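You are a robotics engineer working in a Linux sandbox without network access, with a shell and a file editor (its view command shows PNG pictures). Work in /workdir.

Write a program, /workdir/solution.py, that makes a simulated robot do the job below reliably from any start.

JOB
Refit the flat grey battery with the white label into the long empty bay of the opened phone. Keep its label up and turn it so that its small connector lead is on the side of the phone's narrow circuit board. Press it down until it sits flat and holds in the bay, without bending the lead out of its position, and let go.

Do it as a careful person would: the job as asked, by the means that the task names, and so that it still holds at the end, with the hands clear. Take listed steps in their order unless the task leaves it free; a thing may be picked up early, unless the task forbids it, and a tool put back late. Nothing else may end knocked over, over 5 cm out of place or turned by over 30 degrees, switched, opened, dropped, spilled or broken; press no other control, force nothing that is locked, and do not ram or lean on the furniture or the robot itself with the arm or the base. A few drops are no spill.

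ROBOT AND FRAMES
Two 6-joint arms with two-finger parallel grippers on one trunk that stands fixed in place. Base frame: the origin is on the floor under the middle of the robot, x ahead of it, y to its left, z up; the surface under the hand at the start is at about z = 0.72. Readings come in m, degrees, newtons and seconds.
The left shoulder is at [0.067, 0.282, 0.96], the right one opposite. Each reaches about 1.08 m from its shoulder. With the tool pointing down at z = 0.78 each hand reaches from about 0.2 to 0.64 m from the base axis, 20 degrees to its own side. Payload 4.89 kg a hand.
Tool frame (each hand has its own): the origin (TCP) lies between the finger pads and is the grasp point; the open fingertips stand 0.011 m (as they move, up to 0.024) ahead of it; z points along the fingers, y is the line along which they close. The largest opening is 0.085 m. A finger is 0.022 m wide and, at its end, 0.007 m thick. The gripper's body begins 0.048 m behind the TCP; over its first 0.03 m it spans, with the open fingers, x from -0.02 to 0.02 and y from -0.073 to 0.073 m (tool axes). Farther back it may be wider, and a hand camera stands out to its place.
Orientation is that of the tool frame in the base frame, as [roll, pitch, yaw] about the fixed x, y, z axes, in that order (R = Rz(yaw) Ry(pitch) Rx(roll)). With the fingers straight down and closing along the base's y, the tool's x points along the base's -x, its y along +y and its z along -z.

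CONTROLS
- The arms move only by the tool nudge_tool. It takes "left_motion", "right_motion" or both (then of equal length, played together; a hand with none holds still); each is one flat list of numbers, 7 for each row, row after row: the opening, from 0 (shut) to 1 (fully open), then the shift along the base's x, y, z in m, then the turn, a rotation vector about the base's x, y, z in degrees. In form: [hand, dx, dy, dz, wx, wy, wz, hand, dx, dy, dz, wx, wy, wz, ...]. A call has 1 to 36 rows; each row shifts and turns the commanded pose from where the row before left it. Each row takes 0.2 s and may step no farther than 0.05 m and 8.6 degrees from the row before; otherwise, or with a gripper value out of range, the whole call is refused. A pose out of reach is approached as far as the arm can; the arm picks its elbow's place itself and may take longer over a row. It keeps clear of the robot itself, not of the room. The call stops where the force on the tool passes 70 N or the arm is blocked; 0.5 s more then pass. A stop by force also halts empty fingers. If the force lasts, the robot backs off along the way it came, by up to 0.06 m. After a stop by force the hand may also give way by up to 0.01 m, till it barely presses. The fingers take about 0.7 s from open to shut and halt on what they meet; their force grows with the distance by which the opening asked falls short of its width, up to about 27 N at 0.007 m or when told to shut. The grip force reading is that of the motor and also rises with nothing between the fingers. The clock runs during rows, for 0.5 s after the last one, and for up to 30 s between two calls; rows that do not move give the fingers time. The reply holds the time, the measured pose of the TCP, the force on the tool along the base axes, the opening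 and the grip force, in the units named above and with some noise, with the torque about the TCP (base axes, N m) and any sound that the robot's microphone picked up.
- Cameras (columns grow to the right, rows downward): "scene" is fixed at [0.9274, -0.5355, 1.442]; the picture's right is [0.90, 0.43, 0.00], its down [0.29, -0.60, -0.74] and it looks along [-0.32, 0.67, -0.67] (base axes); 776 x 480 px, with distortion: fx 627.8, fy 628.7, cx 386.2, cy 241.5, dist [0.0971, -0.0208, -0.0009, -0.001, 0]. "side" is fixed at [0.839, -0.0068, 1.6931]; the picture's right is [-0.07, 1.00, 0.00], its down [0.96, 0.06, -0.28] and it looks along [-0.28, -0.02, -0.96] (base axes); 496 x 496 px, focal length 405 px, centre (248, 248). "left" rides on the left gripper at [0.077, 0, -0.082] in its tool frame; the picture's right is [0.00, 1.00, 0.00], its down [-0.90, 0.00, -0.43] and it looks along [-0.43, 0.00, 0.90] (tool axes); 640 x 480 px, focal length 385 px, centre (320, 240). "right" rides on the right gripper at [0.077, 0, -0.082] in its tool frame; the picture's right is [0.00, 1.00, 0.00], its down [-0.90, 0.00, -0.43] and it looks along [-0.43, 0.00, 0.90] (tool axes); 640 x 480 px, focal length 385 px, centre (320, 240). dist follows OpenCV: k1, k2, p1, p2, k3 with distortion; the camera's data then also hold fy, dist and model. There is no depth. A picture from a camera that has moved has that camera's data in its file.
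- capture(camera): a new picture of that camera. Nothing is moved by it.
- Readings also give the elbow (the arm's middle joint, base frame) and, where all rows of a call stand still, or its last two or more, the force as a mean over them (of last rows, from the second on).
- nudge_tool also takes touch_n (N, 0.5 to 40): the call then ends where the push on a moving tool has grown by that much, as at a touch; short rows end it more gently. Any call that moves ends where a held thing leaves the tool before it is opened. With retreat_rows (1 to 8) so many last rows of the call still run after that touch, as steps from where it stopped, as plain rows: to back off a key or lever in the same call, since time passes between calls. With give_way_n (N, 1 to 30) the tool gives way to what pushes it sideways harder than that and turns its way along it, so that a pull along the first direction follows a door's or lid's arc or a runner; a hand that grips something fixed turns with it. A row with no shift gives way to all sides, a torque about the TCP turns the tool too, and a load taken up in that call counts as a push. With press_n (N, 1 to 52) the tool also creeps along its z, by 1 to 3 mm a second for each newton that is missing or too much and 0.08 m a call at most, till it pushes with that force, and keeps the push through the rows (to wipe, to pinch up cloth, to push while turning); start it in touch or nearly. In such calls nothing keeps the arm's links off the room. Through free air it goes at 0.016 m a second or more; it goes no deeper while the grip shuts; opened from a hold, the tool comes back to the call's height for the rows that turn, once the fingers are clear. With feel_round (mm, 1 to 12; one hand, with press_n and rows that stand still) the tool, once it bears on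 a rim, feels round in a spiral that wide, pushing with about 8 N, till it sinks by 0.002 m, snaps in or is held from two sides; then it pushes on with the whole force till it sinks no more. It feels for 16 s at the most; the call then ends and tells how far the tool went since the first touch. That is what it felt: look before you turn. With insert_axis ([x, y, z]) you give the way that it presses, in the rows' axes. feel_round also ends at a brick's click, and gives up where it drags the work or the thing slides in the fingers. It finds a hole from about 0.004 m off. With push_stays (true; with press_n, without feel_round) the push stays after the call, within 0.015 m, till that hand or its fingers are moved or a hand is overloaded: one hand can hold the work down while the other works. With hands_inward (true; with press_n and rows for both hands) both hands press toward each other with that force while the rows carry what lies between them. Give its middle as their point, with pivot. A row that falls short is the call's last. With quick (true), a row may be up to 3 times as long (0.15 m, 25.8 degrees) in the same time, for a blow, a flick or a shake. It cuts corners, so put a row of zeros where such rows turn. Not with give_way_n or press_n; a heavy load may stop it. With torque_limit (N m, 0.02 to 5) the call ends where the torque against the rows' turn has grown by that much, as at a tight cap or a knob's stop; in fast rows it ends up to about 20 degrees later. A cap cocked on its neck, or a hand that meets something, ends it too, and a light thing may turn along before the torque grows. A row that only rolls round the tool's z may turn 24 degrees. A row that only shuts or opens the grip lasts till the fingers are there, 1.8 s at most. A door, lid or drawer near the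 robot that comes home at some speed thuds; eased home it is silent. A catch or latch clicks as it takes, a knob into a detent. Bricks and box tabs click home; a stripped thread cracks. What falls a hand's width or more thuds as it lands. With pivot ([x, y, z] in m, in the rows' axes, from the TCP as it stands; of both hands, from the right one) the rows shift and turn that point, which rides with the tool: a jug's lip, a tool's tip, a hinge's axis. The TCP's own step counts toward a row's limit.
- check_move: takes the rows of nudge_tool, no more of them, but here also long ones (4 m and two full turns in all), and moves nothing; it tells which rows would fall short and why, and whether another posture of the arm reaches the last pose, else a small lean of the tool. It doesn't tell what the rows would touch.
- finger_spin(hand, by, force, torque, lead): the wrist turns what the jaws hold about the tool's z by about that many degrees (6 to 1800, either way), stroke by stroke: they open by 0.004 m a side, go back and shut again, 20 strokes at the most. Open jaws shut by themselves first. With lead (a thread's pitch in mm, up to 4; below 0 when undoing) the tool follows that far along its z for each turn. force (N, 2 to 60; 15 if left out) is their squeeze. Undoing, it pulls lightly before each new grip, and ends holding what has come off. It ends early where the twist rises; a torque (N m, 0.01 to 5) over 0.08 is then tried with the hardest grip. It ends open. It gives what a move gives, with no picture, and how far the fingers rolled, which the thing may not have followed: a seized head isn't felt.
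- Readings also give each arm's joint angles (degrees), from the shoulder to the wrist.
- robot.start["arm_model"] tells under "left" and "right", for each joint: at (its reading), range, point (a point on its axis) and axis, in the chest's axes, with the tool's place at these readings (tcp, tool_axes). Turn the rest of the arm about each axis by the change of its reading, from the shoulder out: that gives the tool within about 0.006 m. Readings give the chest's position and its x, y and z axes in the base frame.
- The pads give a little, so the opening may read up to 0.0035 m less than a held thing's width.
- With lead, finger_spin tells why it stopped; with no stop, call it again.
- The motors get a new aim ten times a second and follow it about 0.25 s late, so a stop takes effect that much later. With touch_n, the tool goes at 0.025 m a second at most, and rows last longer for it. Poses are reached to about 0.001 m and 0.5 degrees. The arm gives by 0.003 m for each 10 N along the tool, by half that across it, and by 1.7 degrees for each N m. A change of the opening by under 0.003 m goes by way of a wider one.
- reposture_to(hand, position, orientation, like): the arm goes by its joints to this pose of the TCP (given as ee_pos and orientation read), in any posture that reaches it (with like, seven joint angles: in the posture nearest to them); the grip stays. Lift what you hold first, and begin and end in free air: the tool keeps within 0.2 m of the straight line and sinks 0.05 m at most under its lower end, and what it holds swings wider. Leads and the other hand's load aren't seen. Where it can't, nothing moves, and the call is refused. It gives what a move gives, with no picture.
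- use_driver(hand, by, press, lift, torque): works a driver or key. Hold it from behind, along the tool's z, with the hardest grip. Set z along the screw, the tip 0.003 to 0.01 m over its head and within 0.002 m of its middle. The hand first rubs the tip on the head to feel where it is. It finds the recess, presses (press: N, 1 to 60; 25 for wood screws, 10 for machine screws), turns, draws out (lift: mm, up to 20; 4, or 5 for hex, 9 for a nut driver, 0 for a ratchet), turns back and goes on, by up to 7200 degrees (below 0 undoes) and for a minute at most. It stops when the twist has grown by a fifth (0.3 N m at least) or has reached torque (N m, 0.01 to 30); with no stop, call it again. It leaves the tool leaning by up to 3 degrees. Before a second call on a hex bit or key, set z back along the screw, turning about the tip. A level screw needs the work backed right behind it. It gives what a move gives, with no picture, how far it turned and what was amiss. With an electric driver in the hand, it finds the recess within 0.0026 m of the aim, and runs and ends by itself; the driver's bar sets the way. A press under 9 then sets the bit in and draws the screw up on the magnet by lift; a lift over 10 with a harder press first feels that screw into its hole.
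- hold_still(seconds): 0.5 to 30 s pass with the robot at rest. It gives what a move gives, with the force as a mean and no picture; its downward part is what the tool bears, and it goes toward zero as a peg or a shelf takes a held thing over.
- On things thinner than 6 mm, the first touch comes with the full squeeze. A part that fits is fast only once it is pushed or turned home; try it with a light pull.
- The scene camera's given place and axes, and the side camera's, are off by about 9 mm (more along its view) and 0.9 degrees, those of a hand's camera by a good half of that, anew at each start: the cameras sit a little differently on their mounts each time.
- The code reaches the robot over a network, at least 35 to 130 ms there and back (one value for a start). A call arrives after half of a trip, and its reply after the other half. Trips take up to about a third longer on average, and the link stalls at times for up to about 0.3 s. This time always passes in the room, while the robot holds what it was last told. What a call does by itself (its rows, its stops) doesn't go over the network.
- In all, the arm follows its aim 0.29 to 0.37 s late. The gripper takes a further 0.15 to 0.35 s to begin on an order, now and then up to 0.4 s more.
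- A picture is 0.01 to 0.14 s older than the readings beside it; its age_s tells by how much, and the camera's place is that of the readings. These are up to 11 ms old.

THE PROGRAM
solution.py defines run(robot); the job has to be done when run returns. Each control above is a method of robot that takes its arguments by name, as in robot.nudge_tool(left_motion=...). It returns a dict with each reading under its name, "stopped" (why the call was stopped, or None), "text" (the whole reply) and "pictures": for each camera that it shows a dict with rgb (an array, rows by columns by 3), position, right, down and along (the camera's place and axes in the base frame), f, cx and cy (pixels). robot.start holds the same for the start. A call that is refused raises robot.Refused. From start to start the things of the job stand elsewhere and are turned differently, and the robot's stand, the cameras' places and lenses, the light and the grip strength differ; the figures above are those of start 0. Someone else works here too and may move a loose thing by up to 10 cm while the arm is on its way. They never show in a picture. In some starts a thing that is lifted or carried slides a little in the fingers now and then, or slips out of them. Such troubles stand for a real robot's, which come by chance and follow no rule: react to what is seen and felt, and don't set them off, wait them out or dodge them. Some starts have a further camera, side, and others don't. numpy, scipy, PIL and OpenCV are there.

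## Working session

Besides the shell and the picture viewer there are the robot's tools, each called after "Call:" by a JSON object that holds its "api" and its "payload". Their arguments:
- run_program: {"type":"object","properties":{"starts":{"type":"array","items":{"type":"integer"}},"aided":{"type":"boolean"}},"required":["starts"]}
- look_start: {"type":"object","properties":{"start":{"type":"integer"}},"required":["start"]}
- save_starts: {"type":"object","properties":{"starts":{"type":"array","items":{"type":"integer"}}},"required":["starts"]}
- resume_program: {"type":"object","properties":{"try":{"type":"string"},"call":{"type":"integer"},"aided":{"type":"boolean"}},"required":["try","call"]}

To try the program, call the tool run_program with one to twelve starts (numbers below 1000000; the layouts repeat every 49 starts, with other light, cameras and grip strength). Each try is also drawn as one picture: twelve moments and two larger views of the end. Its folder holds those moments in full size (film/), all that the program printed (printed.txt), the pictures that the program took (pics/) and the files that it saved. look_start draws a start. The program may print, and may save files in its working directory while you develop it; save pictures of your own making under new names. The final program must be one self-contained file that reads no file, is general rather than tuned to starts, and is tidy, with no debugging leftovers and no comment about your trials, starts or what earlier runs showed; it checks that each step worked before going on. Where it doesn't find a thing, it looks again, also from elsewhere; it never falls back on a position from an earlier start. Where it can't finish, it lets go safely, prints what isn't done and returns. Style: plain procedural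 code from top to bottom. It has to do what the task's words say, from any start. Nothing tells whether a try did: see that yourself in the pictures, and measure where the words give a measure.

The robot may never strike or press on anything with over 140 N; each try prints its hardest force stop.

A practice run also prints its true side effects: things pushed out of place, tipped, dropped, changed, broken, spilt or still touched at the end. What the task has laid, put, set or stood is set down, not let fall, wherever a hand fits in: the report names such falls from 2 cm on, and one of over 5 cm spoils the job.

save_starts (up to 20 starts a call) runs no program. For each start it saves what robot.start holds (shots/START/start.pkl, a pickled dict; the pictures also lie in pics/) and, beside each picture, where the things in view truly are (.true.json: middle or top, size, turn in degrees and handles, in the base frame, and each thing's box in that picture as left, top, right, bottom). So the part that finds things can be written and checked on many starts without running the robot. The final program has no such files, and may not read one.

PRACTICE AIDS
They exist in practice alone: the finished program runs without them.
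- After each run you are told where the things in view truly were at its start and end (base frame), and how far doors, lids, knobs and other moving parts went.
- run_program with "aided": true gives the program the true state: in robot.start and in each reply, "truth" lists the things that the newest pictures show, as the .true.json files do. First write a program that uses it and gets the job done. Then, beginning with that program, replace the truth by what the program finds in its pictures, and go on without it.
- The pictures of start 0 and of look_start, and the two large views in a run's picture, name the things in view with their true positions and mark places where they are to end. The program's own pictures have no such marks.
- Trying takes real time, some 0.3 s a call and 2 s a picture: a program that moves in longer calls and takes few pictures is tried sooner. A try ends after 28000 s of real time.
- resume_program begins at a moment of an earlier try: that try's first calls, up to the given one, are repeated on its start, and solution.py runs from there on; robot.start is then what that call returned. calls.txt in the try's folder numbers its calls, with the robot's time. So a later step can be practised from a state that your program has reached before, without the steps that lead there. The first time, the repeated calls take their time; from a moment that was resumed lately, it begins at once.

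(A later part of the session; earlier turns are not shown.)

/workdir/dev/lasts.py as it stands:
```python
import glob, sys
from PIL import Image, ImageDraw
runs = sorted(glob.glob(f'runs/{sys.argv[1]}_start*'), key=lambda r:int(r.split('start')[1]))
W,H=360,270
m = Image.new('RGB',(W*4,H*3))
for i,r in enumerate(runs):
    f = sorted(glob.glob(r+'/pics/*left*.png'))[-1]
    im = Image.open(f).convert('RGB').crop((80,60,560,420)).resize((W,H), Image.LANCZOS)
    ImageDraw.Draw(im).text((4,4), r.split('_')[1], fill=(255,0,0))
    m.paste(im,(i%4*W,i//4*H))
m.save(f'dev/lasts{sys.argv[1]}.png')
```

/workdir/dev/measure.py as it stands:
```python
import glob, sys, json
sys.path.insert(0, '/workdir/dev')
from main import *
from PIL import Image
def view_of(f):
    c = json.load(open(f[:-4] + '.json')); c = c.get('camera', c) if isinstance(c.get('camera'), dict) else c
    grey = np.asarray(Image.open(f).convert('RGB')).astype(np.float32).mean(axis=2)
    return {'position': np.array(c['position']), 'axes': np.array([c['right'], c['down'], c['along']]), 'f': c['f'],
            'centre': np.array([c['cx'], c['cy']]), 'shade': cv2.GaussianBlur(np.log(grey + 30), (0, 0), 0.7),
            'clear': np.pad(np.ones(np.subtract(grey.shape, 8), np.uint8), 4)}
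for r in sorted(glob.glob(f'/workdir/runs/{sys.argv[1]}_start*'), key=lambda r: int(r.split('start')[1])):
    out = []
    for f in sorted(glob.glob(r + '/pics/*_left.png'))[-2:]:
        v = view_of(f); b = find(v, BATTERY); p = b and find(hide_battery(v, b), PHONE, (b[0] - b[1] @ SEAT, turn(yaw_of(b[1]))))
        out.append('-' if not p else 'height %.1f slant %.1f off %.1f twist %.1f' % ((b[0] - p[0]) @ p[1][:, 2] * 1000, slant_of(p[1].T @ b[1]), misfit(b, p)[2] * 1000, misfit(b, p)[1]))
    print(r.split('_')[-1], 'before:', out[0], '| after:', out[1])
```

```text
truly, at the start (base frame, m): opened phone middle [0.902, 0.015, 0.723], turned 158.0 degrees; lamp lower arm middle [0.839, 0.308, 0.942], turned to -0.0 degrees (shut -15.0, open 35.0); navy curtain middle [0.624, -0.382, 1.033], its own corners [[0.604, -0.549, 0.153], [0.633, -0.208, 0.154], [0.637, -0.205, 1.91], [0.619, -0.55, 1.91]], 2% lying open; sealed cleaner tin middle [0.729, 0.173, 0.788], turned 83.0 degrees; phone display middle [0.777, 0.167, 0.792], turned 173.0 degrees; alcohol bottle cap middle [0.4, -0.1, 0.822], turned 90.0 degrees; lamp swivel middle [0.818, 0.338, 0.767], turned to -0.0 degrees (shut -70.0, open 70.0); lamp upper arm middle [0.864, 0.254, 1.186], turned to -0.0 degrees (shut -30.0, open 30.0); white wiping rag middle [0.743, 0.313, 0.724], its own corners [[0.743, 0.214, 0.721], [0.679, 0.306, 0.721], [0.746, 0.407, 0.721], [0.681, 0.321, 0.723]], 58% lying open; glass screen guard middle [0.652, 0.271, 0.72], turned 142.0 degrees; nipper handle middle [0.787, 0.24, 0.728], turned to -0.0 degrees (shut 0.0, open 28.0); black flex board middle [0.808, 0.236, 0.721], turned 90.0 degrees; steel nippers middle [0.811, 0.22, 0.723], turned 90.0 degrees; alcohol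 bottle middle [0.4, -0.1, 0.766], turned 90.0 degrees; suction cup middle [0.825, 0.199, 0.726], turned 90.0 degrees; repair book cover middle [0.645, 0.438, 0.734], turned to -0.0 degrees (shut 0.0, open 180.0)
truly, at the end (base frame, m): opened phone middle [0.902, 0.015, 0.723], turned 158.0 degrees; toothpick pot cap middle [0.759, -0.126, 0.784], turned 90.0 degrees; sealed cleaner tin middle [0.729, 0.173, 0.788], turned 83.0 degrees; phone display middle [0.777, 0.167, 0.792], turned 173.0 degrees; toothpick middle [0.755, -0.115, 0.753], turned 90.0 degrees; alcohol bottle cap middle [0.4, -0.1, 0.822], turned 90.0 degrees; toothpick middle [0.754, -0.122, 0.753], turned 90.0 degrees; toothpick middle [0.75, -0.129, 0.753], turned 90.0 degrees; toothpick middle [0.756, -0.13, 0.753], turned 90.0 degrees; board screw middle [0.835, 0.013, 0.724], turned 158.0 degrees; toothpick pot middle [0.759, -0.126, 0.752], turned 90.0 degrees; toothpick middle [0.769, -0.132, 0.753], turned 90.0 degrees; antenna plate middle [0.839, 0.038, 0.725], turned 158.0 degrees; toothpick middle [0.764, -0.136, 0.753], turned 90.0 degrees; camera bracket middle [0.85, 0.064, 0.725], turned 158.0 degrees; rear camera module middle [0.853, 0.063, 0.723], turned 158.0 degrees
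truly, parts that move: lamp lower arm turns from -15 (shut) to 35 (open) degrees: -0 at the start, -0 to -0 on the way, -0 at the end; lamp swivel turns from -70 (shut) to 70 (open) degrees: -0 at the start, -0 to -0 on the way, -0 at the end; lamp upper arm turns from -30 (shut) to 30 (open) degrees: -0 at the start, -0 to -0 on the way, -0 at the end; nipper handle turns from 0 (shut) to 28 (open) degrees: -0 at the start, -0 to -0 on the way, -0 at the end; repair book cover turns from 0 (shut) to 180 (open) degrees: -0 at the start, -0 to -0 on the way, -0 at the end; phone battery lead turns from 0 (shut) to 95 (open) degrees: -0 at the start, -0 to -0 on the way, -0 at the end; parts case handle turns from 0 (shut) to 178 (open) degrees: -0 at the start, -0 to -0 on the way, -0 at the end; driver swivel cap turns from 0 (shut) to 360 (open) degrees: 0 at the start, 0 to 0 on the way, 0 at the end
Setback: the battery slipped out of the fingers
Setback: the battery slipped out of the fingers
Done: the battery sits in the bay.

start 10003: the program ran to its end; ended at 250 s after 169 calls; force stops 0; side effects: none; picture: runs/036_start10003/film.png
truly, at the start (base frame, m): opened phone middle [0.894, 0.017, 0.723], turned 0.0 degrees; navy curtain middle [0.624, -0.382, 1.033], its own corners [[0.604, -0.549, 0.153], [0.633, -0.208, 0.154], [0.637, -0.205, 1.91], [0.619, -0.55, 1.91]], 2% lying open; alcohol bottle cap middle [0.4, -0.1, 0.822], turned 90.0 degrees; parts case handle middle [0.415, 0.05, 0.806], turned to -0.0 degrees (shut 0.0, open 178.0); parts case lid middle [0.4, 0.05, 0.792], turned to -0.0 degrees (shut 0.0, open 100.0); alcohol bottle middle [0.4, -0.1, 0.766], turned 90.0 degrees; teal precision screwdriver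 middle [0.5, 0.106, 0.728], turned 90.0 degrees; parts case latch middle [0.442, 0.05, 0.756], turned to 0.0 degrees (shut 0.0, open 80.0); sealed cleaner tin middle [0.729, 0.173, 0.788], turned 83.0 degrees; plastic spudger middle [0.5, 0.3, 0.723], turned 90.0 degrees; spare flex board middle [0.396, 0.076, 0.74], turned 27.0 degrees; driver swivel cap middle [0.5, 0.037, 0.726], turned to 0.0 degrees (shut 0.0, open 360.0); glass screen guard middle [0.652, 0.271, 0.72], turned 142.0 degrees; toothpick pot cap middle [0.759, -0.126, 0.784], turned 90.0 degrees; rosin block middle [0.396, 0.072, 0.731], turned 95.0 degrees; aluminium parts case middle [0.4, 0.05, 0.745], turned 90.0 degrees
truly, at the end (base frame, m): opened phone middle [0.894, 0.017, 0.723], turned 0.0 degrees; alcohol bottle cap middle [0.4, -0.1, 0.822], turned 90.0 degrees; toothpick pot cap middle [0.759, -0.126, 0.784], turned 90.0 degrees; sealed cleaner tin middle [0.729, 0.173, 0.788], turned 83.0 degrees; phone display middle [0.777, 0.167, 0.792], turned 173.0 degrees; board screw middle [0.823, 0.031, 0.724], turned 0.0 degrees; board screw middle [0.826, -0.009, 0.724], turned 0.0 degrees; toothpick middle [0.75, -0.129, 0.753], turned 90.0 degrees; battery cover middle [0.791, 0.099, 0.72], turned -13.0 degrees; board screw middle [0.835, -0.002, 0.725], turned 0.0 degrees; toothpick pot middle [0.759, -0.126, 0.752], turned 90.0 degrees; toothpick middle [0.764, -0.136, 0.753], turned 90.0 degrees; board screw middle [0.858, -0.017, 0.723], turned 0.0 degrees; phone battery lead middle [0.862, -0.005, 0.724], turned to 0.2 degrees (shut 0.0, open 95.0); alcohol bottle middle [0.4, -0.1, 0.766], turned 90.0 degrees; phone battery middle [0.89, 0.028, 0.723], turned 0.0 degrees
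truly, parts that move: parts case handle turns from 0 (shut) to 178 (open) degrees: -0 at the start, -0 to -0 on the way, -0 at the end; parts case lid turns from 0 (shut) to 100 (open) degrees: -0 at the start, -0 to -0 on the way, -0 at the end; parts case latch turns from 0 (shut) to 80 (open) degrees: 0 at the start, 0 to 0 on the way, 0 at the end; driver swivel cap turns from 0 (shut) to 360 (open) degrees: 0 at the start, 0 to 0 on the way, 0 at the end; phone battery lead turns from 0 (shut) to 95 (open) degrees: -0 at the start, -0 to 0.2 on the way, 0.2 at the end
Setback: the battery slipped out of the fingers
Setback: the battery did not come up level
Setback: the battery slipped out of the fingers
Done: the battery sits in the bay.

start 10053: the program ran to its end; ended at 206 s after 137 calls; force stops 0; side effects: none; picture: runs/036_start10053/film.png
truly, at the start (base frame, m): opened phone middle [0.909, 0.085, 0.723], turned 177.0 degrees; lamp lower arm middle [0.839, 0.358, 0.942], turned to -0.0 degrees (shut -15.0, open 35.0); sealed cleaner tin middle [0.729, 0.223, 0.788], turned 83.0 degrees; phone display middle [0.777, 0.217, 0.792], turned 173.0 degrees; navy curtain middle [0.624, -0.332, 1.033], its own corners [[0.604, -0.499, 0.153], [0.633, -0.158, 0.154], [0.637, -0.155, 1.91], [0.619, -0.5, 1.91]], 2% lying open; glass screen guard middle [0.652, 0.321, 0.72], turned 142.0 degrees; white wiping rag middle [0.743, 0.363, 0.724], its own corners [[0.743, 0.264, 0.721], [0.679, 0.356, 0.721], [0.746, 0.457, 0.721], [0.681, 0.371, 0.723]], 58% lying open; lamp swivel middle [0.818, 0.388, 0.767], turned to -0.0 degrees (shut -70.0, open 70.0); nipper handle middle [0.787, 0.29, 0.728], turned to -0.0 degrees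 (shut 0.0, open 28.0); alcohol bottle cap middle [0.4, -0.05, 0.822], turned 90.0 degrees; black flex board middle [0.808, 0.286, 0.721], turned 90.0 degrees; steel nippers middle [0.811, 0.27, 0.723], turned 90.0 degrees; repair book cover middle [0.645, 0.488, 0.734], turned to -0.0 degrees (shut 0.0, open 180.0); suction cup middle [0.825, 0.249, 0.726], turned 90.0 degrees; repair book middle [0.645, 0.488, 0.727], turned 86.0 degrees; plastic spudger middle [0.5, 0.35, 0.723], turned 90.0 degrees
truly, at the end (base frame, m): opened phone middle [0.909, 0.085, 0.723], turned 177.0 degrees; toothpick pot cap middle [0.759, -0.076, 0.784], turned 90.0 degrees; toothpick middle [0.755, -0.065, 0.753], turned 90.0 degrees; alcohol bottle cap middle [0.4, -0.05, 0.822], turned 90.0 degrees; toothpick middle [0.754, -0.072, 0.753], turned 90.0 degrees; toothpick middle [0.756, -0.08, 0.753], turned 90.0 degrees; toothpick pot middle [0.759, -0.076, 0.752], turned 90.0 degrees; board screw middle [0.846, 0.061, 0.724], turned 177.0 degrees; antenna plate middle [0.841, 0.086, 0.725], turned 177.0 degrees; phone display middle [0.777, 0.217, 0.792], turned 173.0 degrees; sealed cleaner tin middle [0.729, 0.223, 0.788], turned 83.0 degrees; sim tray middle [0.861, -0.078, 0.746], turned 96.0 degrees; alcohol bottle middle [0.4, -0.05, 0.766], turned 90.0 degrees; sim card middle [0.865, -0.077, 0.747], turned 96.0 degrees; phone case middle [0.866, -0.081, 0.749], turned 132.0 degrees; camera bracket middle [0.843, 0.115, 0.725], turned 177.0 degrees
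truly, parts that move: lamp lower arm turns from -15 (shut) to 35 (open) degrees: -0 at the start, -0 to -0 on the way, -0 at the end; lamp swivel turns from -70 (shut) to 70 (open) degrees: -0 at the start, -0 to -0 on the way, -0 at the end; nipper handle turns from 0 (shut) to 28 (open) degrees: -0 at the start, -0 to -0 on the way, -0 at the end; repair book cover turns from 0 (shut) to 180 (open) degrees: -0 at the start, -0 to -0 on the way, -0 at the end; phone battery lead turns from 0 (shut) to 95 (open) degrees: -0 at the start, -0 to -0 on the way, -0 at the end; driver swivel cap turns from 0 (shut) to 360 (open) degrees: 0 at the start, 0 to 0 on the way, 0 at the end; parts case handle turns from 0 (shut) to 178 (open) degrees: -0 at the start, -0 to -0 on the way, -0 at the end; parts case latch turns from 0 (shut) to 80 (open) degrees: 0 at the start, 0 to 0 on the way, 0 at the end
Setback: the battery slipped out of the fingers
Done: the battery sits in the bay.

start 10104: the program ran to its end; ended at 147 s after 110 calls; force stops 0; side effects: none; picture: runs/036_start10104/film.png
truly, at the start (base frame, m): opened phone middle [0.94, 0.071, 0.723], turned -162.0 degrees; navy curtain middle [0.674, -0.332, 1.033], its own corners [[0.654, -0.499, 0.153], [0.683, -0.158, 0.154], [0.687, -0.155, 1.91], [0.669, -0.5, 1.91]], 2% lying open; alcohol bottle cap middle [0.45, -0.05, 0.822], turned 90.0 degrees; plastic spudger middle [0.55, 0.35, 0.723], turned 90.0 degrees; sealed cleaner tin middle [0.779, 0.223, 0.788], turned 83.0 degrees; parts case handle middle [0.465, 0.1, 0.806], turned to -0.0 degrees (shut 0.0, open 178.0); glass screen guard middle [0.702, 0.321, 0.72], turned 142.0 degrees; teal precision screwdriver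 middle [0.55, 0.156, 0.728], turned 90.0 degrees; alcohol bottle middle [0.45, -0.05, 0.766], turned 90.0 degrees; parts case lid middle [0.45, 0.1, 0.792], turned to -0.0 degrees (shut 0.0, open 100.0); parts case latch middle [0.492, 0.1, 0.756], turned to 0.0 degrees (shut 0.0, open 80.0); phone display middle [0.827, 0.217, 0.792], turned 173.0 degrees; lamp lower arm middle [0.889, 0.358, 0.942], turned to -0.0 degrees (shut -15.0, open 35.0); driver swivel cap middle [0.55, 0.087, 0.726], turned to 0.0 degrees (shut 0.0, open 360.0); spare flex board middle [0.446, 0.126, 0.74], turned 27.0 degrees; rosin block middle [0.446, 0.122, 0.731], turned 95.0 degrees
truly, at the end (base frame, m): opened phone middle [0.94, 0.071, 0.723], turned -162.0 degrees; toothpick pot cap middle [0.809, -0.076, 0.784], turned 90.0 degrees; toothpick middle [0.805, -0.065, 0.753], turned 90.0 degrees; toothpick middle [0.804, -0.072, 0.753], turned 90.0 degrees; toothpick middle [0.8, -0.079, 0.753], turned 90.0 degrees; toothpick middle [0.806, -0.08, 0.753], turned 90.0 degrees; toothpick pot middle [0.809, -0.076, 0.752], turned 90.0 degrees; alcohol bottle cap middle [0.45, -0.05, 0.822], turned 90.0 degrees; tiny screw middle [0.87, 0.069, 0.725], turned -162.0 degrees; camera bracket middle [0.868, 0.075, 0.725], turned -162.0 degrees; antenna plate middle [0.877, 0.048, 0.725], turned -162.0 degrees; tiny screw middle [0.867, 0.082, 0.725], turned -162.0 degrees; sealed cleaner tin middle [0.779, 0.223, 0.788], turned 83.0 degrees; rear camera module middle [0.871, 0.076, 0.723], turned -162.0 degrees; board screw middle [0.89, 0.026, 0.724], turned -162.0 degrees; phone display middle [0.827, 0.217, 0.792], turned 173.0 degrees
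truly, parts that move: parts case handle turns from 0 (shut) to 178 (open) degrees: -0 at the start, -0 to -0 on the way, -0 at the end; parts case lid turns from 0 (shut) to 100 (open) degrees: -0 at the start, -0 to -0 on the way, -0 at the end; parts case latch turns from 0 (shut) to 80 (open) degrees: 0 at the start, 0 to 0 on the way, 0 at the end; lamp lower arm turns from -15 (shut) to 35 (open) degrees: -0 at the start, -0 to -0 on the way, -0 at the end; driver swivel cap turns from 0 (shut) to 360 (open) degrees: 0 at the start, 0 to 0 on the way, 0 at the end; phone battery lead turns from 0 (shut) to 95 (open) degrees: -0 at the start, -0 to -0 on the way, -0 at the end; tweezer leaf turns from 0 (shut) to 3 (open) degrees: -0 at the start, -0 to -0 on the way, -0 at the end
Done: the battery sits in the bay.

start 10154: the program ran to its end; ended at 146 s after 100 calls; force stops 0; side effects: none; picture: runs/036_start10154/film.png
truly, at the start (base frame, m): opened phone middle [0.902, 0.028, 0.723], turned 4.0 degrees; lamp lower arm middle [0.839, 0.308, 0.942], turned to -0.0 degrees (shut -15.0, open 35.0); navy curtain middle [0.624, -0.382, 1.033], its own corners [[0.604, -0.549, 0.153], [0.633, -0.208, 0.154], [0.637, -0.205, 1.91], [0.619, -0.55, 1.91]], 2% lying open; sealed cleaner tin middle [0.729, 0.173, 0.788], turned 83.0 degrees; phone display middle [0.777, 0.167, 0.792], turned 173.0 degrees; glass screen guard middle [0.652, 0.271, 0.72], turned 142.0 degrees; alcohol bottle cap middle [0.4, -0.1, 0.822], turned 90.0 degrees; white wiping rag middle [0.743, 0.313, 0.724], its own corners [[0.743, 0.214, 0.721], [0.679, 0.306, 0.721], [0.746, 0.407, 0.721], [0.681, 0.321, 0.723]], 58% lying open; lamp swivel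 middle [0.818, 0.338, 0.767], turned to -0.0 degrees (shut -70.0, open 70.0); nipper handle middle [0.787, 0.24, 0.728], turned to -0.0 degrees (shut 0.0, open 28.0); repair book cover middle [0.645, 0.438, 0.734], turned to -0.0 degrees (shut 0.0, open 180.0); repair book middle [0.645, 0.438, 0.727], turned 86.0 degrees; black flex board middle [0.808, 0.236, 0.721], turned 90.0 degrees; steel nippers middle [0.811, 0.22, 0.723], turned 90.0 degrees; plastic spudger middle [0.5, 0.3, 0.723], turned 90.0 degrees; alcohol bottle middle [0.4, -0.1, 0.766], turned 90.0 degrees
truly, at the end (base frame, m): opened phone middle [0.902, 0.028, 0.723], turned 4.0 degrees; toothpick pot cap middle [0.759, -0.126, 0.784], turned 90.0 degrees; phone display middle [0.777, 0.167, 0.792], turned 173.0 degrees; sealed cleaner tin middle [0.729, 0.173, 0.788], turned 83.0 degrees; alcohol bottle cap middle [0.4, -0.1, 0.822], turned 90.0 degrees; toothpick middle [0.755, -0.115, 0.753], turned 90.0 degrees; toothpick middle [0.754, -0.122, 0.753], turned 90.0 degrees; toothpick middle [0.768, -0.119, 0.753], turned 90.0 degrees; toothpick middle [0.75, -0.129, 0.753], turned 90.0 degrees; board screw middle [0.83, 0.038, 0.724], turned 4.0 degrees; toothpick middle [0.756, -0.13, 0.753], turned 90.0 degrees; board screw middle [0.836, -0.003, 0.724], turned 4.0 degrees; battery cover middle [0.793, 0.102, 0.72], turned -9.0 degrees; toothpick pot middle [0.759, -0.126, 0.752], turned 90.0 degrees; board screw middle [0.845, 0.006, 0.725], turned 4.0 degrees; toothpick middle [0.764, -0.136, 0.753], turned 90.0 degrees
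truly, parts that move: lamp lower arm turns from -15 (shut) to 35 (open) degrees: -0 at the start, -0 to -0 on the way, -0 at the end; lamp swivel turns from -70 (shut) to 70 (open) degrees: -0 at the start, -0 to -0 on the way, -0 at the end; nipper handle turns from 0 (shut) to 28 (open) degrees: -0 at the start, -0 to -0 on the way, -0 at the end; repair book cover turns from 0 (shut) to 180 (open) degrees: -0 at the start, -0 to -0 on the way, -0 at the end; phone battery lead turns from 0 (shut) to 95 (open) degrees: -0 at the start, -0 to -0 on the way, -0 at the end; parts case handle turns from 0 (shut) to 178 (open) degrees: -0 at the start, -0 to -0 on the way, -0 at the end; driver swivel cap turns from 0 (shut) to 360 (open) degrees: 0 at the start, 0 to 0 on the way, 0 at the end; parts case latch turns from 0 (shut) to 80 (open) degrees: 0 at the start, 0 to 0 on the way, 0 at the end
Done: the battery sits in the bay.

start 10204: the program ran to its end; ended at 147 s after 105 calls; force stops 0; side effects: none; picture: runs/036_start10204/film.png
truly, at the start (base frame, m): opened phone middle [0.894, -0.019, 0.723], turned -9.0 degrees; sealed cleaner tin middle [0.729, 0.123, 0.788], turned 83.0 degrees; alcohol bottle cap middle [0.4, -0.15, 0.822], turned 90.0 degrees; glass screen guard middle [0.652, 0.221, 0.72], turned 142.0 degrees; phone display middle [0.777, 0.117, 0.792], turned 173.0 degrees; alcohol bottle middle [0.4, -0.15, 0.766], turned 90.0 degrees; lamp lower arm middle [0.839, 0.258, 0.942], turned to -0.0 degrees (shut -15.0, open 35.0); white wiping rag middle [0.743, 0.263, 0.724], its own corners [[0.743, 0.164, 0.721], [0.679, 0.256, 0.721], [0.746, 0.357, 0.721], [0.681, 0.271, 0.723]], 58% lying open;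 plastic spudger middle [0.5, 0.25, 0.723], turned 90.0 degrees; nipper handle middle [0.787, 0.19, 0.728], turned to -0.0 degrees (shut 0.0, open 28.0); lamp swivel middle [0.818, 0.288, 0.767], turned to -0.0 degrees (shut -70.0, open 70.0); navy curtain middle [0.624, -0.432, 1.033], its own corners [[0.604, -0.599, 0.153], [0.633, -0.258, 0.154], [0.637, -0.255, 1.91], [0.619, -0.6, 1.91]], 2% lying open; steel nippers middle [0.811, 0.17, 0.723], turned 90.0 degrees; black flex board middle [0.808, 0.186, 0.721], turned 90.0 degrees; repair book cover middle [0.645, 0.388, 0.734], turned to -0.0 degrees (shut 0.0, open 180.0); repair book middle [0.645, 0.388, 0.727], turned 86.0 degrees
truly, at the end (base frame, m): opened phone middle [0.893, -0.019, 0.723], turned -9.0 degrees; alcohol bottle cap middle [0.4, -0.15, 0.822], turned 90.0 degrees; sealed cleaner tin middle [0.729, 0.123, 0.788], turned 83.0 degrees; phone display middle [0.777, 0.117, 0.792], turned 173.0 degrees; alcohol bottle middle [0.4, -0.15, 0.766], turned 90.0 degrees; board screw middle [0.826, 0.006, 0.724], turned -9.0 degrees; board screw middle [0.822, -0.034, 0.724], turned -9.0 degrees; board screw middle [0.832, -0.028, 0.725], turned -9.0 degrees; battery cover middle [0.815, 0.084, 0.72], turned 140.0 degrees; toothpick pot cap middle [0.759, -0.176, 0.784], turned 90.0 degrees; board screw middle [0.853, -0.047, 0.723], turned -9.0 degrees; phone battery lead middle [0.859, -0.036, 0.724], turned to -0.0 degrees (shut 0.0, open 95.0); toothpick middle [0.755, -0.165, 0.753], turned 90.0 degrees; black mini screwdriver middle [0.868, 0.116, 0.724], turned 58.0 degrees; steel probe middle [0.862, 0.095, 0.722], turned 60.0 degrees; toothpick middle [0.768, -0.169, 0.753], turned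 90.0 degrees
truly, parts that move: lamp lower arm turns from -15 (shut) to 35 (open) degrees: -0 at the start, -0 to -0 on the way, -0 at the end; nipper handle turns from 0 (shut) to 28 (open) degrees: -0 at the start, -0 to -0 on the way, -0 at the end; lamp swivel turns from -70 (shut) to 70 (open) degrees: -0 at the start, -0 to -0 on the way, -0 at the end; repair book cover turns from 0 (shut) to 180 (open) degrees: -0 at the start, -0 to -0 on the way, -0 at the end; parts case handle turns from 0 (shut) to 178 (open) degrees: -0 at the start, -0 to -0 on the way, -0 at the end; parts case lid turns from 0 (shut) to 100 (open) degrees: -0 at the start, -0 to -0 on the way, -0 at the end; parts case latch turns from 0 (shut) to 80 (open) degrees: 0 at the start, 0 to 0 on the way, 0 at the end; phone battery lead turns from 0 (shut) to 95 (open) degrees: -0 at the start, -0 to -0 on the way, -0 at the end
Done: the battery sits in the bay.

start 10254: the program ran to its end; ended at 149 s after 102 calls; force stops 0; side effects: none; picture: runs/036_start10254/film.png
truly, at the start (base frame, m): opened phone middle [0.936, 0.069, 0.723], turned -162.0 degrees; plastic spudger middle [0.55, 0.35, 0.723], turned 90.0 degrees; alcohol bottle cap middle [0.45, -0.05, 0.822], turned 90.0 degrees; navy curtain middle [0.674, -0.332, 1.033], its own corners [[0.654, -0.499, 0.153], [0.683, -0.158, 0.154], [0.687, -0.155, 1.91], [0.669, -0.5, 1.91]], 2% lying open; glass screen guard middle [0.702, 0.321, 0.72], turned 142.0 degrees; sealed cleaner tin middle [0.779, 0.223, 0.788], turned 83.0 degrees; alcohol bottle middle [0.45, -0.05, 0.766], turned 90.0 degrees; repair book cover middle [0.695, 0.488, 0.734], turned to -0.0 degrees (shut 0.0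, open 180.0); teal precision screwdriver middle [0.55, 0.156, 0.728], turned 90.0 degrees; repair book middle [0.695, 0.488, 0.727], turned 86.0 degrees; parts case handle middle [0.465, 0.1, 0.806], turned to -0.0 degrees (shut 0.0, open 178.0); white wiping rag middle [0.793, 0.363, 0.724], its own corners [[0.793, 0.264, 0.721], [0.729, 0.356, 0.721], [0.796, 0.457, 0.721], [0.731, 0.371, 0.723]], 58% lying open; phone display middle [0.827, 0.217, 0.792], turned 173.0 degrees; lamp lower arm middle [0.889, 0.358, 0.942], turned to -0.0 degrees (shut -15.0, open 35.0); parts case lid middle [0.45, 0.1, 0.792], turned to -0.0 degrees (shut 0.0, open 100.0); parts case latch middle [0.492, 0.1, 0.756], turned to 0.0 degrees (shut 0.0, open 80.0)
truly, at the end (base frame, m): opened phone middle [0.936, 0.069, 0.723], turned -162.0 degrees; toothpick pot cap middle [0.809, -0.076, 0.784], turned 90.0 degrees; alcohol bottle cap middle [0.45, -0.05, 0.822], turned 90.0 degrees; toothpick middle [0.805, -0.065, 0.753], turned 90.0 degrees; toothpick middle [0.804, -0.072, 0.753], turned 90.0 degrees; toothpick middle [0.8, -0.079, 0.753], turned 90.0 degrees; toothpick pot middle [0.809, -0.076, 0.752], turned 90.0 degrees; toothpick middle [0.814, -0.086, 0.753], turned 90.0 degrees; tiny screw middle [0.866, 0.066, 0.725], turned -162.0 degrees; camera bracket middle [0.864, 0.073, 0.725], turned -162.0 degrees; tiny screw middle [0.862, 0.08, 0.725], turned -162.0 degrees; antenna plate middle [0.873, 0.046, 0.725], turned -162.0 degrees; sealed cleaner tin middle [0.779, 0.223, 0.788], turned 83.0 degrees; rear camera module middle [0.867, 0.074, 0.723], turned -162.0 degrees; alcohol bottle middle [0.45, -0.05, 0.766], turned 90.0 degrees; board screw middle [0.886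, 0.024, 0.724], turned -162.0 degrees
truly, parts that move: repair book cover turns from 0 (shut) to 180 (open) degrees: -0 at the start, -0 to -0 on the way, -0 at the end; parts case handle turns from 0 (shut) to 178 (open) degrees: -0 at the start, -0 to -0 on the way, -0 at the end; lamp lower arm turns from -15 (shut) to 35 (open) degrees: -0 at the start, -0 to -0 on the way, -0 at the end; parts case lid turns from 0 (shut) to 100 (open) degrees: -0 at the start, -0 to -0 on the way, -0 at the end; parts case latch turns from 0 (shut) to 80 (open) degrees: 0 at the start, 0 to 0 on the way, 0 at the end; driver swivel cap turns from 0 (shut) to 360 (open) degrees: 0 at the start, 0 to 0 on the way, 0 at the end; phone battery lead turns from 0 (shut) to 95 (open) degrees: -0 at the start, -0 to -0 on the way, -0 at the end
Done: the battery sits in the bay.

start 10304: the program ran to its end; ended at 183 s after 133 calls; force stops 0; side effects: none; picture: runs/036_start10304/film.png
truly, at the start (base frame, m): opened phone middle [0.97, 0.026, 0.723], turned 15.0 degrees; alcohol bottle cap middle [0.45, -0.1, 0.822], turned 90.0 degrees; lamp lower arm middle [0.889, 0.308, 0.942], turned to -0.0 degrees (shut -15.0, open 35.0); alcohol bottle middle [0.45, -0.1, 0.766], turned 90.0 degrees; sealed cleaner tin middle [0.779, 0.173, 0.788], turned 83.0 degrees; glass screen guard middle [0.702, 0.271, 0.72], turned 142.0 degrees; lamp swivel middle [0.868, 0.338, 0.767], turned to -0.0 degrees (shut -70.0, open 70.0); phone display middle [0.827, 0.167, 0.792], turned 173.0 degrees; white wiping rag middle [0.793, 0.313, 0.724], its own corners [[0.793, 0.214, 0.721], [0.729, 0.306, 0.721], [0.796, 0.407, 0.721], [0.731, 0.321, 0.723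]], 58% lying open; repair book cover middle [0.695, 0.438, 0.734], turned to -0.0 degrees (shut 0.0, open 180.0); repair book middle [0.695, 0.438, 0.727], turned 86.0 degrees; nipper handle middle [0.837, 0.24, 0.728], turned to -0.0 degrees (shut 0.0, open 28.0); navy curtain middle [0.674, -0.382, 1.033], its own corners [[0.654, -0.549, 0.153], [0.683, -0.208, 0.154], [0.687, -0.205, 1.91], [0.669, -0.55, 1.91]], 2% lying open; parts case handle middle [0.465, 0.05, 0.806], turned to -0.0 degrees (shut 0.0, open 178.0); black flex board middle [0.858, 0.236, 0.721], turned 90.0 degrees; parts case lid middle [0.45, 0.05, 0.792], turned to -0.0 degrees (shut 0.0, open 100.0)
truly, at the end (base frame, m): opened phone middle [0.97, 0.026, 0.723], turned 15.0 degrees; alcohol bottle cap middle [0.45, -0.1, 0.822], turned 90.0 degrees; alcohol bottle middle [0.45, -0.1, 0.766], turned 90.0 degrees; sealed cleaner tin middle [0.779, 0.173, 0.788], turned 83.0 degrees; toothpick pot cap middle [0.809, -0.126, 0.784], turned 90.0 degrees; phone display middle [0.827, 0.167, 0.792], turned 173.0 degrees; toothpick pot middle [0.809, -0.126, 0.752], turned 90.0 degrees; battery cover middle [0.849, 0.079, 0.72], turned 1.0 degrees; driver swivel cap middle [0.55, 0.037, 0.726], turned to 0.0 degrees (shut 0.0, open 360.0); parts case handle middle [0.465, 0.05, 0.806], turned to -0.0 degrees (shut 0.0, open 178.0); board screw middle [0.898, 0.021, 0.724], turned 15.0 degrees; teal precision screwdriver middle [0.55, 0.106, 0.728], turned 90.0 degrees; parts case lid middle [0.45, 0.05, 0.792], turned to -0.0 degrees (shut 0.0, open 100.0); board screw middle [0.911, -0.017, 0.724], turned 15.0 degrees; board screw middle [0.918, -0.007, 0.725], turned 15.0 degrees; parts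 case latch middle [0.492, 0.05, 0.756], turned to 0.0 degrees (shut 0.0, open 80.0)
truly, parts that move: lamp lower arm turns from -15 (shut) to 35 (open) degrees: -0 at the start, -0 to -0 on the way, -0 at the end; lamp swivel turns from -70 (shut) to 70 (open) degrees: -0 at the start, -0 to -0 on the way, -0 at the end; repair book cover turns from 0 (shut) to 180 (open) degrees: -0 at the start, -0 to -0 on the way, -0 at the end; nipper handle turns from 0 (shut) to 28 (open) degrees: -0 at the start, -0 to -0 on the way, -0 at the end; parts case handle turns from 0 (shut) to 178 (open) degrees: -0 at the start, -0 to -0 on the way, -0 at the end; parts case lid turns from 0 (shut) to 100 (open) degrees: -0 at the start, -0 to -0 on the way, -0 at the end; parts case latch turns from 0 (shut) to 80 (open) degrees: 0 at the start, 0 to 0 on the way, 0 at the end; driver swivel cap turns from 0 (shut) to 360 (open) degrees: 0 at the start, 0 to 0 on the way, 0 at the end
Setback: the battery slipped out of the fingers
Done: the battery sits in the bay.

start 10354: the program ran to its end; ended at 147 s after 111 calls; force stops 0; side effects: none; picture: runs/036_start10354/film.png
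truly, at the start (base frame, m): opened phone middle [0.957, -0.014, 0.723], turned -4.0 degrees; alcohol bottle cap middle [0.45, -0.1, 0.822], turned 90.0 degrees; sealed cleaner tin middle [0.779, 0.173, 0.788], turned 83.0 degrees; plastic spudger middle [0.55, 0.3, 0.723], turned 90.0 degrees; glass screen guard middle [0.702, 0.271, 0.72], turned 142.0 degrees; alcohol bottle middle [0.45, -0.1, 0.766], turned 90.0 degrees; navy curtain middle [0.674, -0.382, 1.033], its own corners [[0.654, -0.549, 0.153], [0.683, -0.208, 0.154], [0.687, -0.205, 1.91], [0.669, -0.55, 1.91]], 2% lying open; teal precision screwdriver middle [0.55, 0.106, 0.728], turned 90.0 degrees; phone display middle [0.827, 0.167, 0.792], turned 173.0 degrees; parts case handle middle [0.465, 0.05, 0.806], turned to -0.0 degrees (shut 0.0, open 178.0); parts case latch middle [0.492, 0.05, 0.756], turned to 0.0 degrees (shut 0.0, open 80.0); parts case lid middle [0.45, 0.05, 0.792], turned to -0.0 degrees (shut 0.0, open 100.0); white wiping rag middle [0.793, 0.313, 0.724], its own corners [[0.793, 0.214, 0.721], [0.729, 0.306, 0.721], [0.796, 0.407, 0.721], [0.731, 0.321, 0.723]], 58% lying open; driver swivel cap middle [0.55, 0.037, 0.726], turned to 0.0 degrees (shut 0.0, open 360.0); lamp lower arm middle [0.889, 0.308, 0.942], turned to -0.0 degrees (shut -15.0, open 35.0); repair book cover middle [0.695, 0.438, 0.734], turned to -0.0 degrees (shut 0.0, open 180.0)
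truly, at the end (base frame, m): opened phone middle [0.957, -0.014, 0.723], turned -4.0 degrees; alcohol bottle cap middle [0.45, -0.1, 0.822], turned 90.0 degrees; sealed cleaner tin middle [0.779, 0.173, 0.788], turned 83.0 degrees; toothpick pot cap middle [0.809, -0.126, 0.784], turned 90.0 degrees; phone display middle [0.827, 0.167, 0.792], turned 173.0 degrees; alcohol bottle middle [0.45, -0.1, 0.766], turned 90.0 degrees; toothpick middle [0.805, -0.115, 0.753], turned 90.0 degrees; toothpick middle [0.804, -0.122, 0.753], turned 90.0 degrees; toothpick middle [0.8, -0.129, 0.753], turned 90.0 degrees; toothpick middle [0.806, -0.13, 0.753], turned 90.0 degrees; toothpick pot middle [0.809, -0.126, 0.752], turned 90.0 degrees; toothpick middle [0.814, -0.136, 0.753], turned 90.0 degrees; battery cover middle [0.859, 0.074, 0.72], turned -17.0 degrees; board screw middle [0.887, 0.005, 0.724], turned -4.0 degrees; driver swivel cap middle [0.55, 0.037, 0.726], turned to 0.0 degrees (shut 0.0, open 360.0); board screw middle [0.888, -0.036, 0.724], turned -4.0 degrees
truly, parts that move: parts case handle turns from 0 (shut) to 178 (open) degrees: -0 at the start, -0 to -0 on the way, -0 at the end; parts case latch turns from 0 (shut) to 80 (open) degrees: 0 at the start, 0 to 0 on the way, 0 at the end; parts case lid turns from 0 (shut) to 100 (open) degrees: -0 at the start, -0 to -0 on the way, -0 at the end; driver swivel cap turns from 0 (shut) to 360 (open) degrees: 0 at the start, 0 to 0 on the way, 0 at the end; lamp lower arm turns from -15 (shut) to 35 (open) degrees: -0 at the start, -0 to -0 on the way, -0 at the end; repair book cover turns from 0 (shut) to 180 (open) degrees: -0 at the start, -0 to -0 on the way, -0 at the end; nipper handle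 turns from 0 (shut) to 28 (open) degrees: -0 at the start, -0 to -0 on the way, -0 at the end; phone battery lead turns from 0 (shut) to 95 (open) degrees: -0 at the start, -0 to -0 on the way, -0 at the end
Done: the battery sits in the bay.
```

```bash
cd /workdir && md5sum solution.py && python dev/measure.py 036; python dev/lasts.py 036; ls dev/*.png | tail
```

```text
6e6ff53dd046718b59d7b7f2b9e4d692  solution.py
start9802 before: height 2.6 slant 0.4 off 0.5 twist -0.1 | after: height 1.5 slant 0.3 off 0.3 twist -0.1
start9852 before: height 2.4 slant 0.4 off 0.3 twist -0.1 | after: height 1.2 slant 0.3 off 0.3 twist -0.1
start9903 before: height 3.2 slant 0.5 off 0.1 twist 0.1 | after: height 2.0 slant 0.5 off 0.4 twist 0.0
start9953 before: height 2.4 slant 0.6 off 0.7 twist 0.6 | after: height 1.3 slant 0.2 off 0.7 twist 0.6
start10003 before: height 2.9 slant 0.0 off 0.6 twist 0.5 | after: height 1.8 slant 0.2 off 0.6 twist 0.5
start10053 before: height 2.0 slant 0.4 off 0.8 twist 0.6 | after: height 0.8 slant 0.5 off 0.8 twist 0.6
start10104 before: height 2.2 slant 0.3 off 0.6 twist -0.0 | after: height 1.1 slant 0.1 off 0.2 twist -0.0
start10154 before: height 2.0 slant 4.4 off 1.4 twist -1.0 | after: height 0.8 slant 4.5 off 1.4 twist -1.0
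start10204 before: height 3.1 slant 0.5 off 0.4 twist -0.1 | after: height 1.9 slant 0.2 off 0.2 twist -0.1
start10254 before: height 2.3 slant 0.3 off 0.7 twist -0.3 | after: height 1.1 slant 0.2 off 0.4 twist -0.3
start10304 before: height 3.0 slant 0.2 off 0.4 twist 0.1 | after: height 1.7 slant 0.2 off 0.3 twist 0.0
start10354 before: height 3.0 slant 0.1 off 0.5 twist -0.5 | after: height 1.7 slant 0.2 off 0.6 twist -0.5
dev/ends034.png
dev/ends034_0.png
dev/ends034_1.png
dev/lasts035.png
dev/lasts036.png
dev/m1.png
dev/m2.png
```

View /workdir/dev/lasts036.png

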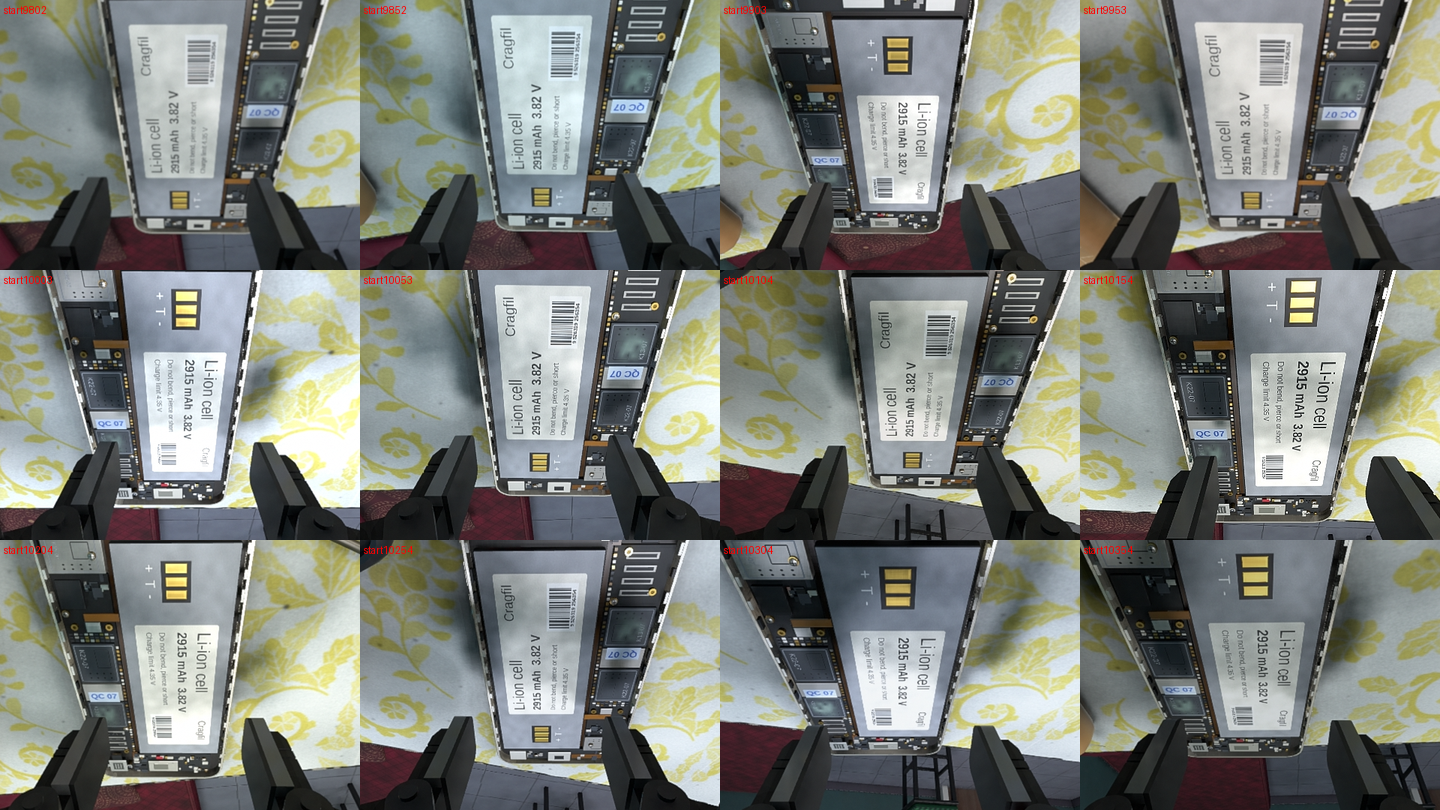

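```bash
cd /workdir && ls; ls runs 2>/dev/null | tail -3; cat dev/measure.py; cat dev/lasts.py
```

```text
dev
pics
runs
shots
solution.py
start0
036_start9852
036_start9903
036_start9953
import glob, sys, json
sys.path.insert(0, '/workdir/dev')
from main import *
from PIL import Image
def view_of(f):
    c = json.load(open(f[:-4] + '.json')); c = c.get('camera', c) if isinstance(c.get('camera'), dict) else c
    grey = np.asarray(Image.open(f).convert('RGB')).astype(np.float32).mean(axis=2)
    return {'position': np.array(c['position']), 'axes': np.array([c['right'], c['down'], c['along']]), 'f': c['f'],
            'centre': np.array([c['cx'], c['cy']]), 'shade': cv2.GaussianBlur(np.log(grey + 30), (0, 0), 0.7),
            'clear': np.pad(np.ones(np.subtract(grey.shape, 8), np.uint8), 4)}
for r in sorted(glob.glob(f'/workdir/runs/{sys.argv[1]}_start*'), key=lambda r: int(r.split('start')[1])):
    out = []
    for f in sorted(glob.glob(r + '/pics/*_left.png'))[-2:]:
        v = view_of(f); b = find(v, BATTERY); p = b and find(hide_battery(v, b), PHONE, (b[0] - b[1] @ SEAT, turn(yaw_of(b[1]))))
        out.append('-' if not p else 'height %.1f slant %.1f off %.1f twist %.1f' % ((b[0] - p[0]) @ p[1][:, 2] * 1000, slant_of(p[1].T @ b[1]), misfit(b, p)[2] * 1000, misfit(b, p)[1]))
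    print(r.split('_')[-1], 'before:', out[0], '| after:', out[1])
import glob, sys
from PIL import Image, ImageDraw
runs = sorted(glob.glob(f'runs/{sys.argv[1]}_start*'), key=lambda r:int(r.split('start')[1]))
W,H=360,270
m = Image.new('RGB',(W*4,H*3))
for i,r in enumerate(runs):
    f = sorted(glob.glob(r+'/pics/*left*.png'))[-1]
    im = Image.open(f).convert('RGB').crop((80,60,560,420)).resize((W,H), Image.LANCZOS)
    ImageDraw.Draw(im).text((4,4), r.split('_')[1], fill=(255,0,0))
    m.paste(im,(i%4*W,i//4*H))
m.save(f'dev/lasts{sys.argv[1]}.png')
```

```bash
cd /workdir && ls runs/036_start10154 runs/036_start10154/pics runs/036_start10154/film; cat runs/036_start10154/printed.txt; for s in 9802 9852; do echo == $s; cat runs/036_start$s/printed.txt; done; grep -n "not where it should be" -B25 -A10 solution.py
```

```text
runs/036_start10154:
calls.txt
film
film.png
pics
printed.txt
solution.py

runs/036_start10154/film:
00_0s.png
01_11s.png
02_24s.png
03_39s.png
04_51s.png
05_64s.png
06_78s.png
07_90s.png
08_107s.png
09_121s.png
10_138s.png
11_146s.png

runs/036_start10154/pics:
000_left.json
000_left.png
000_right.json
000_right.png
000_scene.json
000_scene.png
000_side.json
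000_side.png
006_left.json
006_left.png
010_left.json
010_left.png
015_left.json
015_left.png
024_left.json
024_left.png
028_left.json
028_left.png
037_left.json
037_left.png
041_left.json
041_left.png
044_left.json
044_left.png
052_left.json
052_left.png
071_left.json
071_left.png
075_left.json
075_left.png
078_left.json
078_left.png
086_left.json
086_left.png
092_left.json
092_left.png
096_left.json
096_left.png
100_left.json
100_left.png
107_left.json
107_left.png
118_left.json
118_left.png
Done: the battery sits in the bay.
== 9802
Setback: the battery is not where it should be
Setback: the battery slipped out of the fingers
Done: the battery sits in the bay.
== 9852
Setback: the battery slipped out of the fingers
Setback: the battery slipped out of the fingers
Setback: the battery is not where it should be
Done: the battery sits in the bay.
324-        view = hide(view, arm['p'] + (finger * (1, side, 1)) @ arm['R'].T)
325-    return view
326-
327-
328-def calibrate(arm, sightings):
329-    """Correct the camera's place on its mount from (view, pose) pairs of one thing lying on the table.
330-
331-    All sightings must agree on one place at the table's height. Gives the corrected last pose.
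332-    """
333-    rows, wanted = [np.eye(3, 5) * 0.1], [np.zeros(3)]
334-    for view, (p, _) in sightings:
335-        rows.append(np.c_[view['axes'].T, -np.eye(3, 2)])
336-        wanted.append(TABLE * UP - p)
337-    change = np.linalg.lstsq(np.vstack(rows), np.concatenate(wanted), rcond=None)[0][:3]
338-    if np.linalg.norm(arm['lens'] + change) > 0.03:
339-        raise Setback('the pictures do not agree on where things lie')
340-    arm['lens'] = arm['lens'] + change
341-    view, (p, R) = sightings[-1]
342-    return p + change @ view['axes'], R
343-
344-
345-def look_for_battery(arm, expected):
346-    view = look(arm)
347-    battery = find(view, BATTERY, expected)
348-    if battery is None:
349:        raise Setback('the battery is not where it should be')
350-    return view, battery
351-
352-
353-def look_at_bay(arm, battery, phone):
354-    """Both poses from one picture, so that the camera's errors cancel between them."""
355-    view, battery = look_for_battery(arm, battery)
356-    phone = find(hide_battery(view, battery), PHONE, phone)
357-    if phone is None:
358:        raise Setback('the phone is not where it should be')
359-    return battery, phone
360-
361-
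362-# ---------------------------------------------------------------- moving
363-
364-def note(arm, reply):
365-    arm['p'] = np.array(reply['left_ee_pos'])
366-    arm['R'] = Rotation.from_euler('xyz', reply['left_orientation'], degrees=True).as_matrix()
367-    arm['reply'] = reply
368-
```

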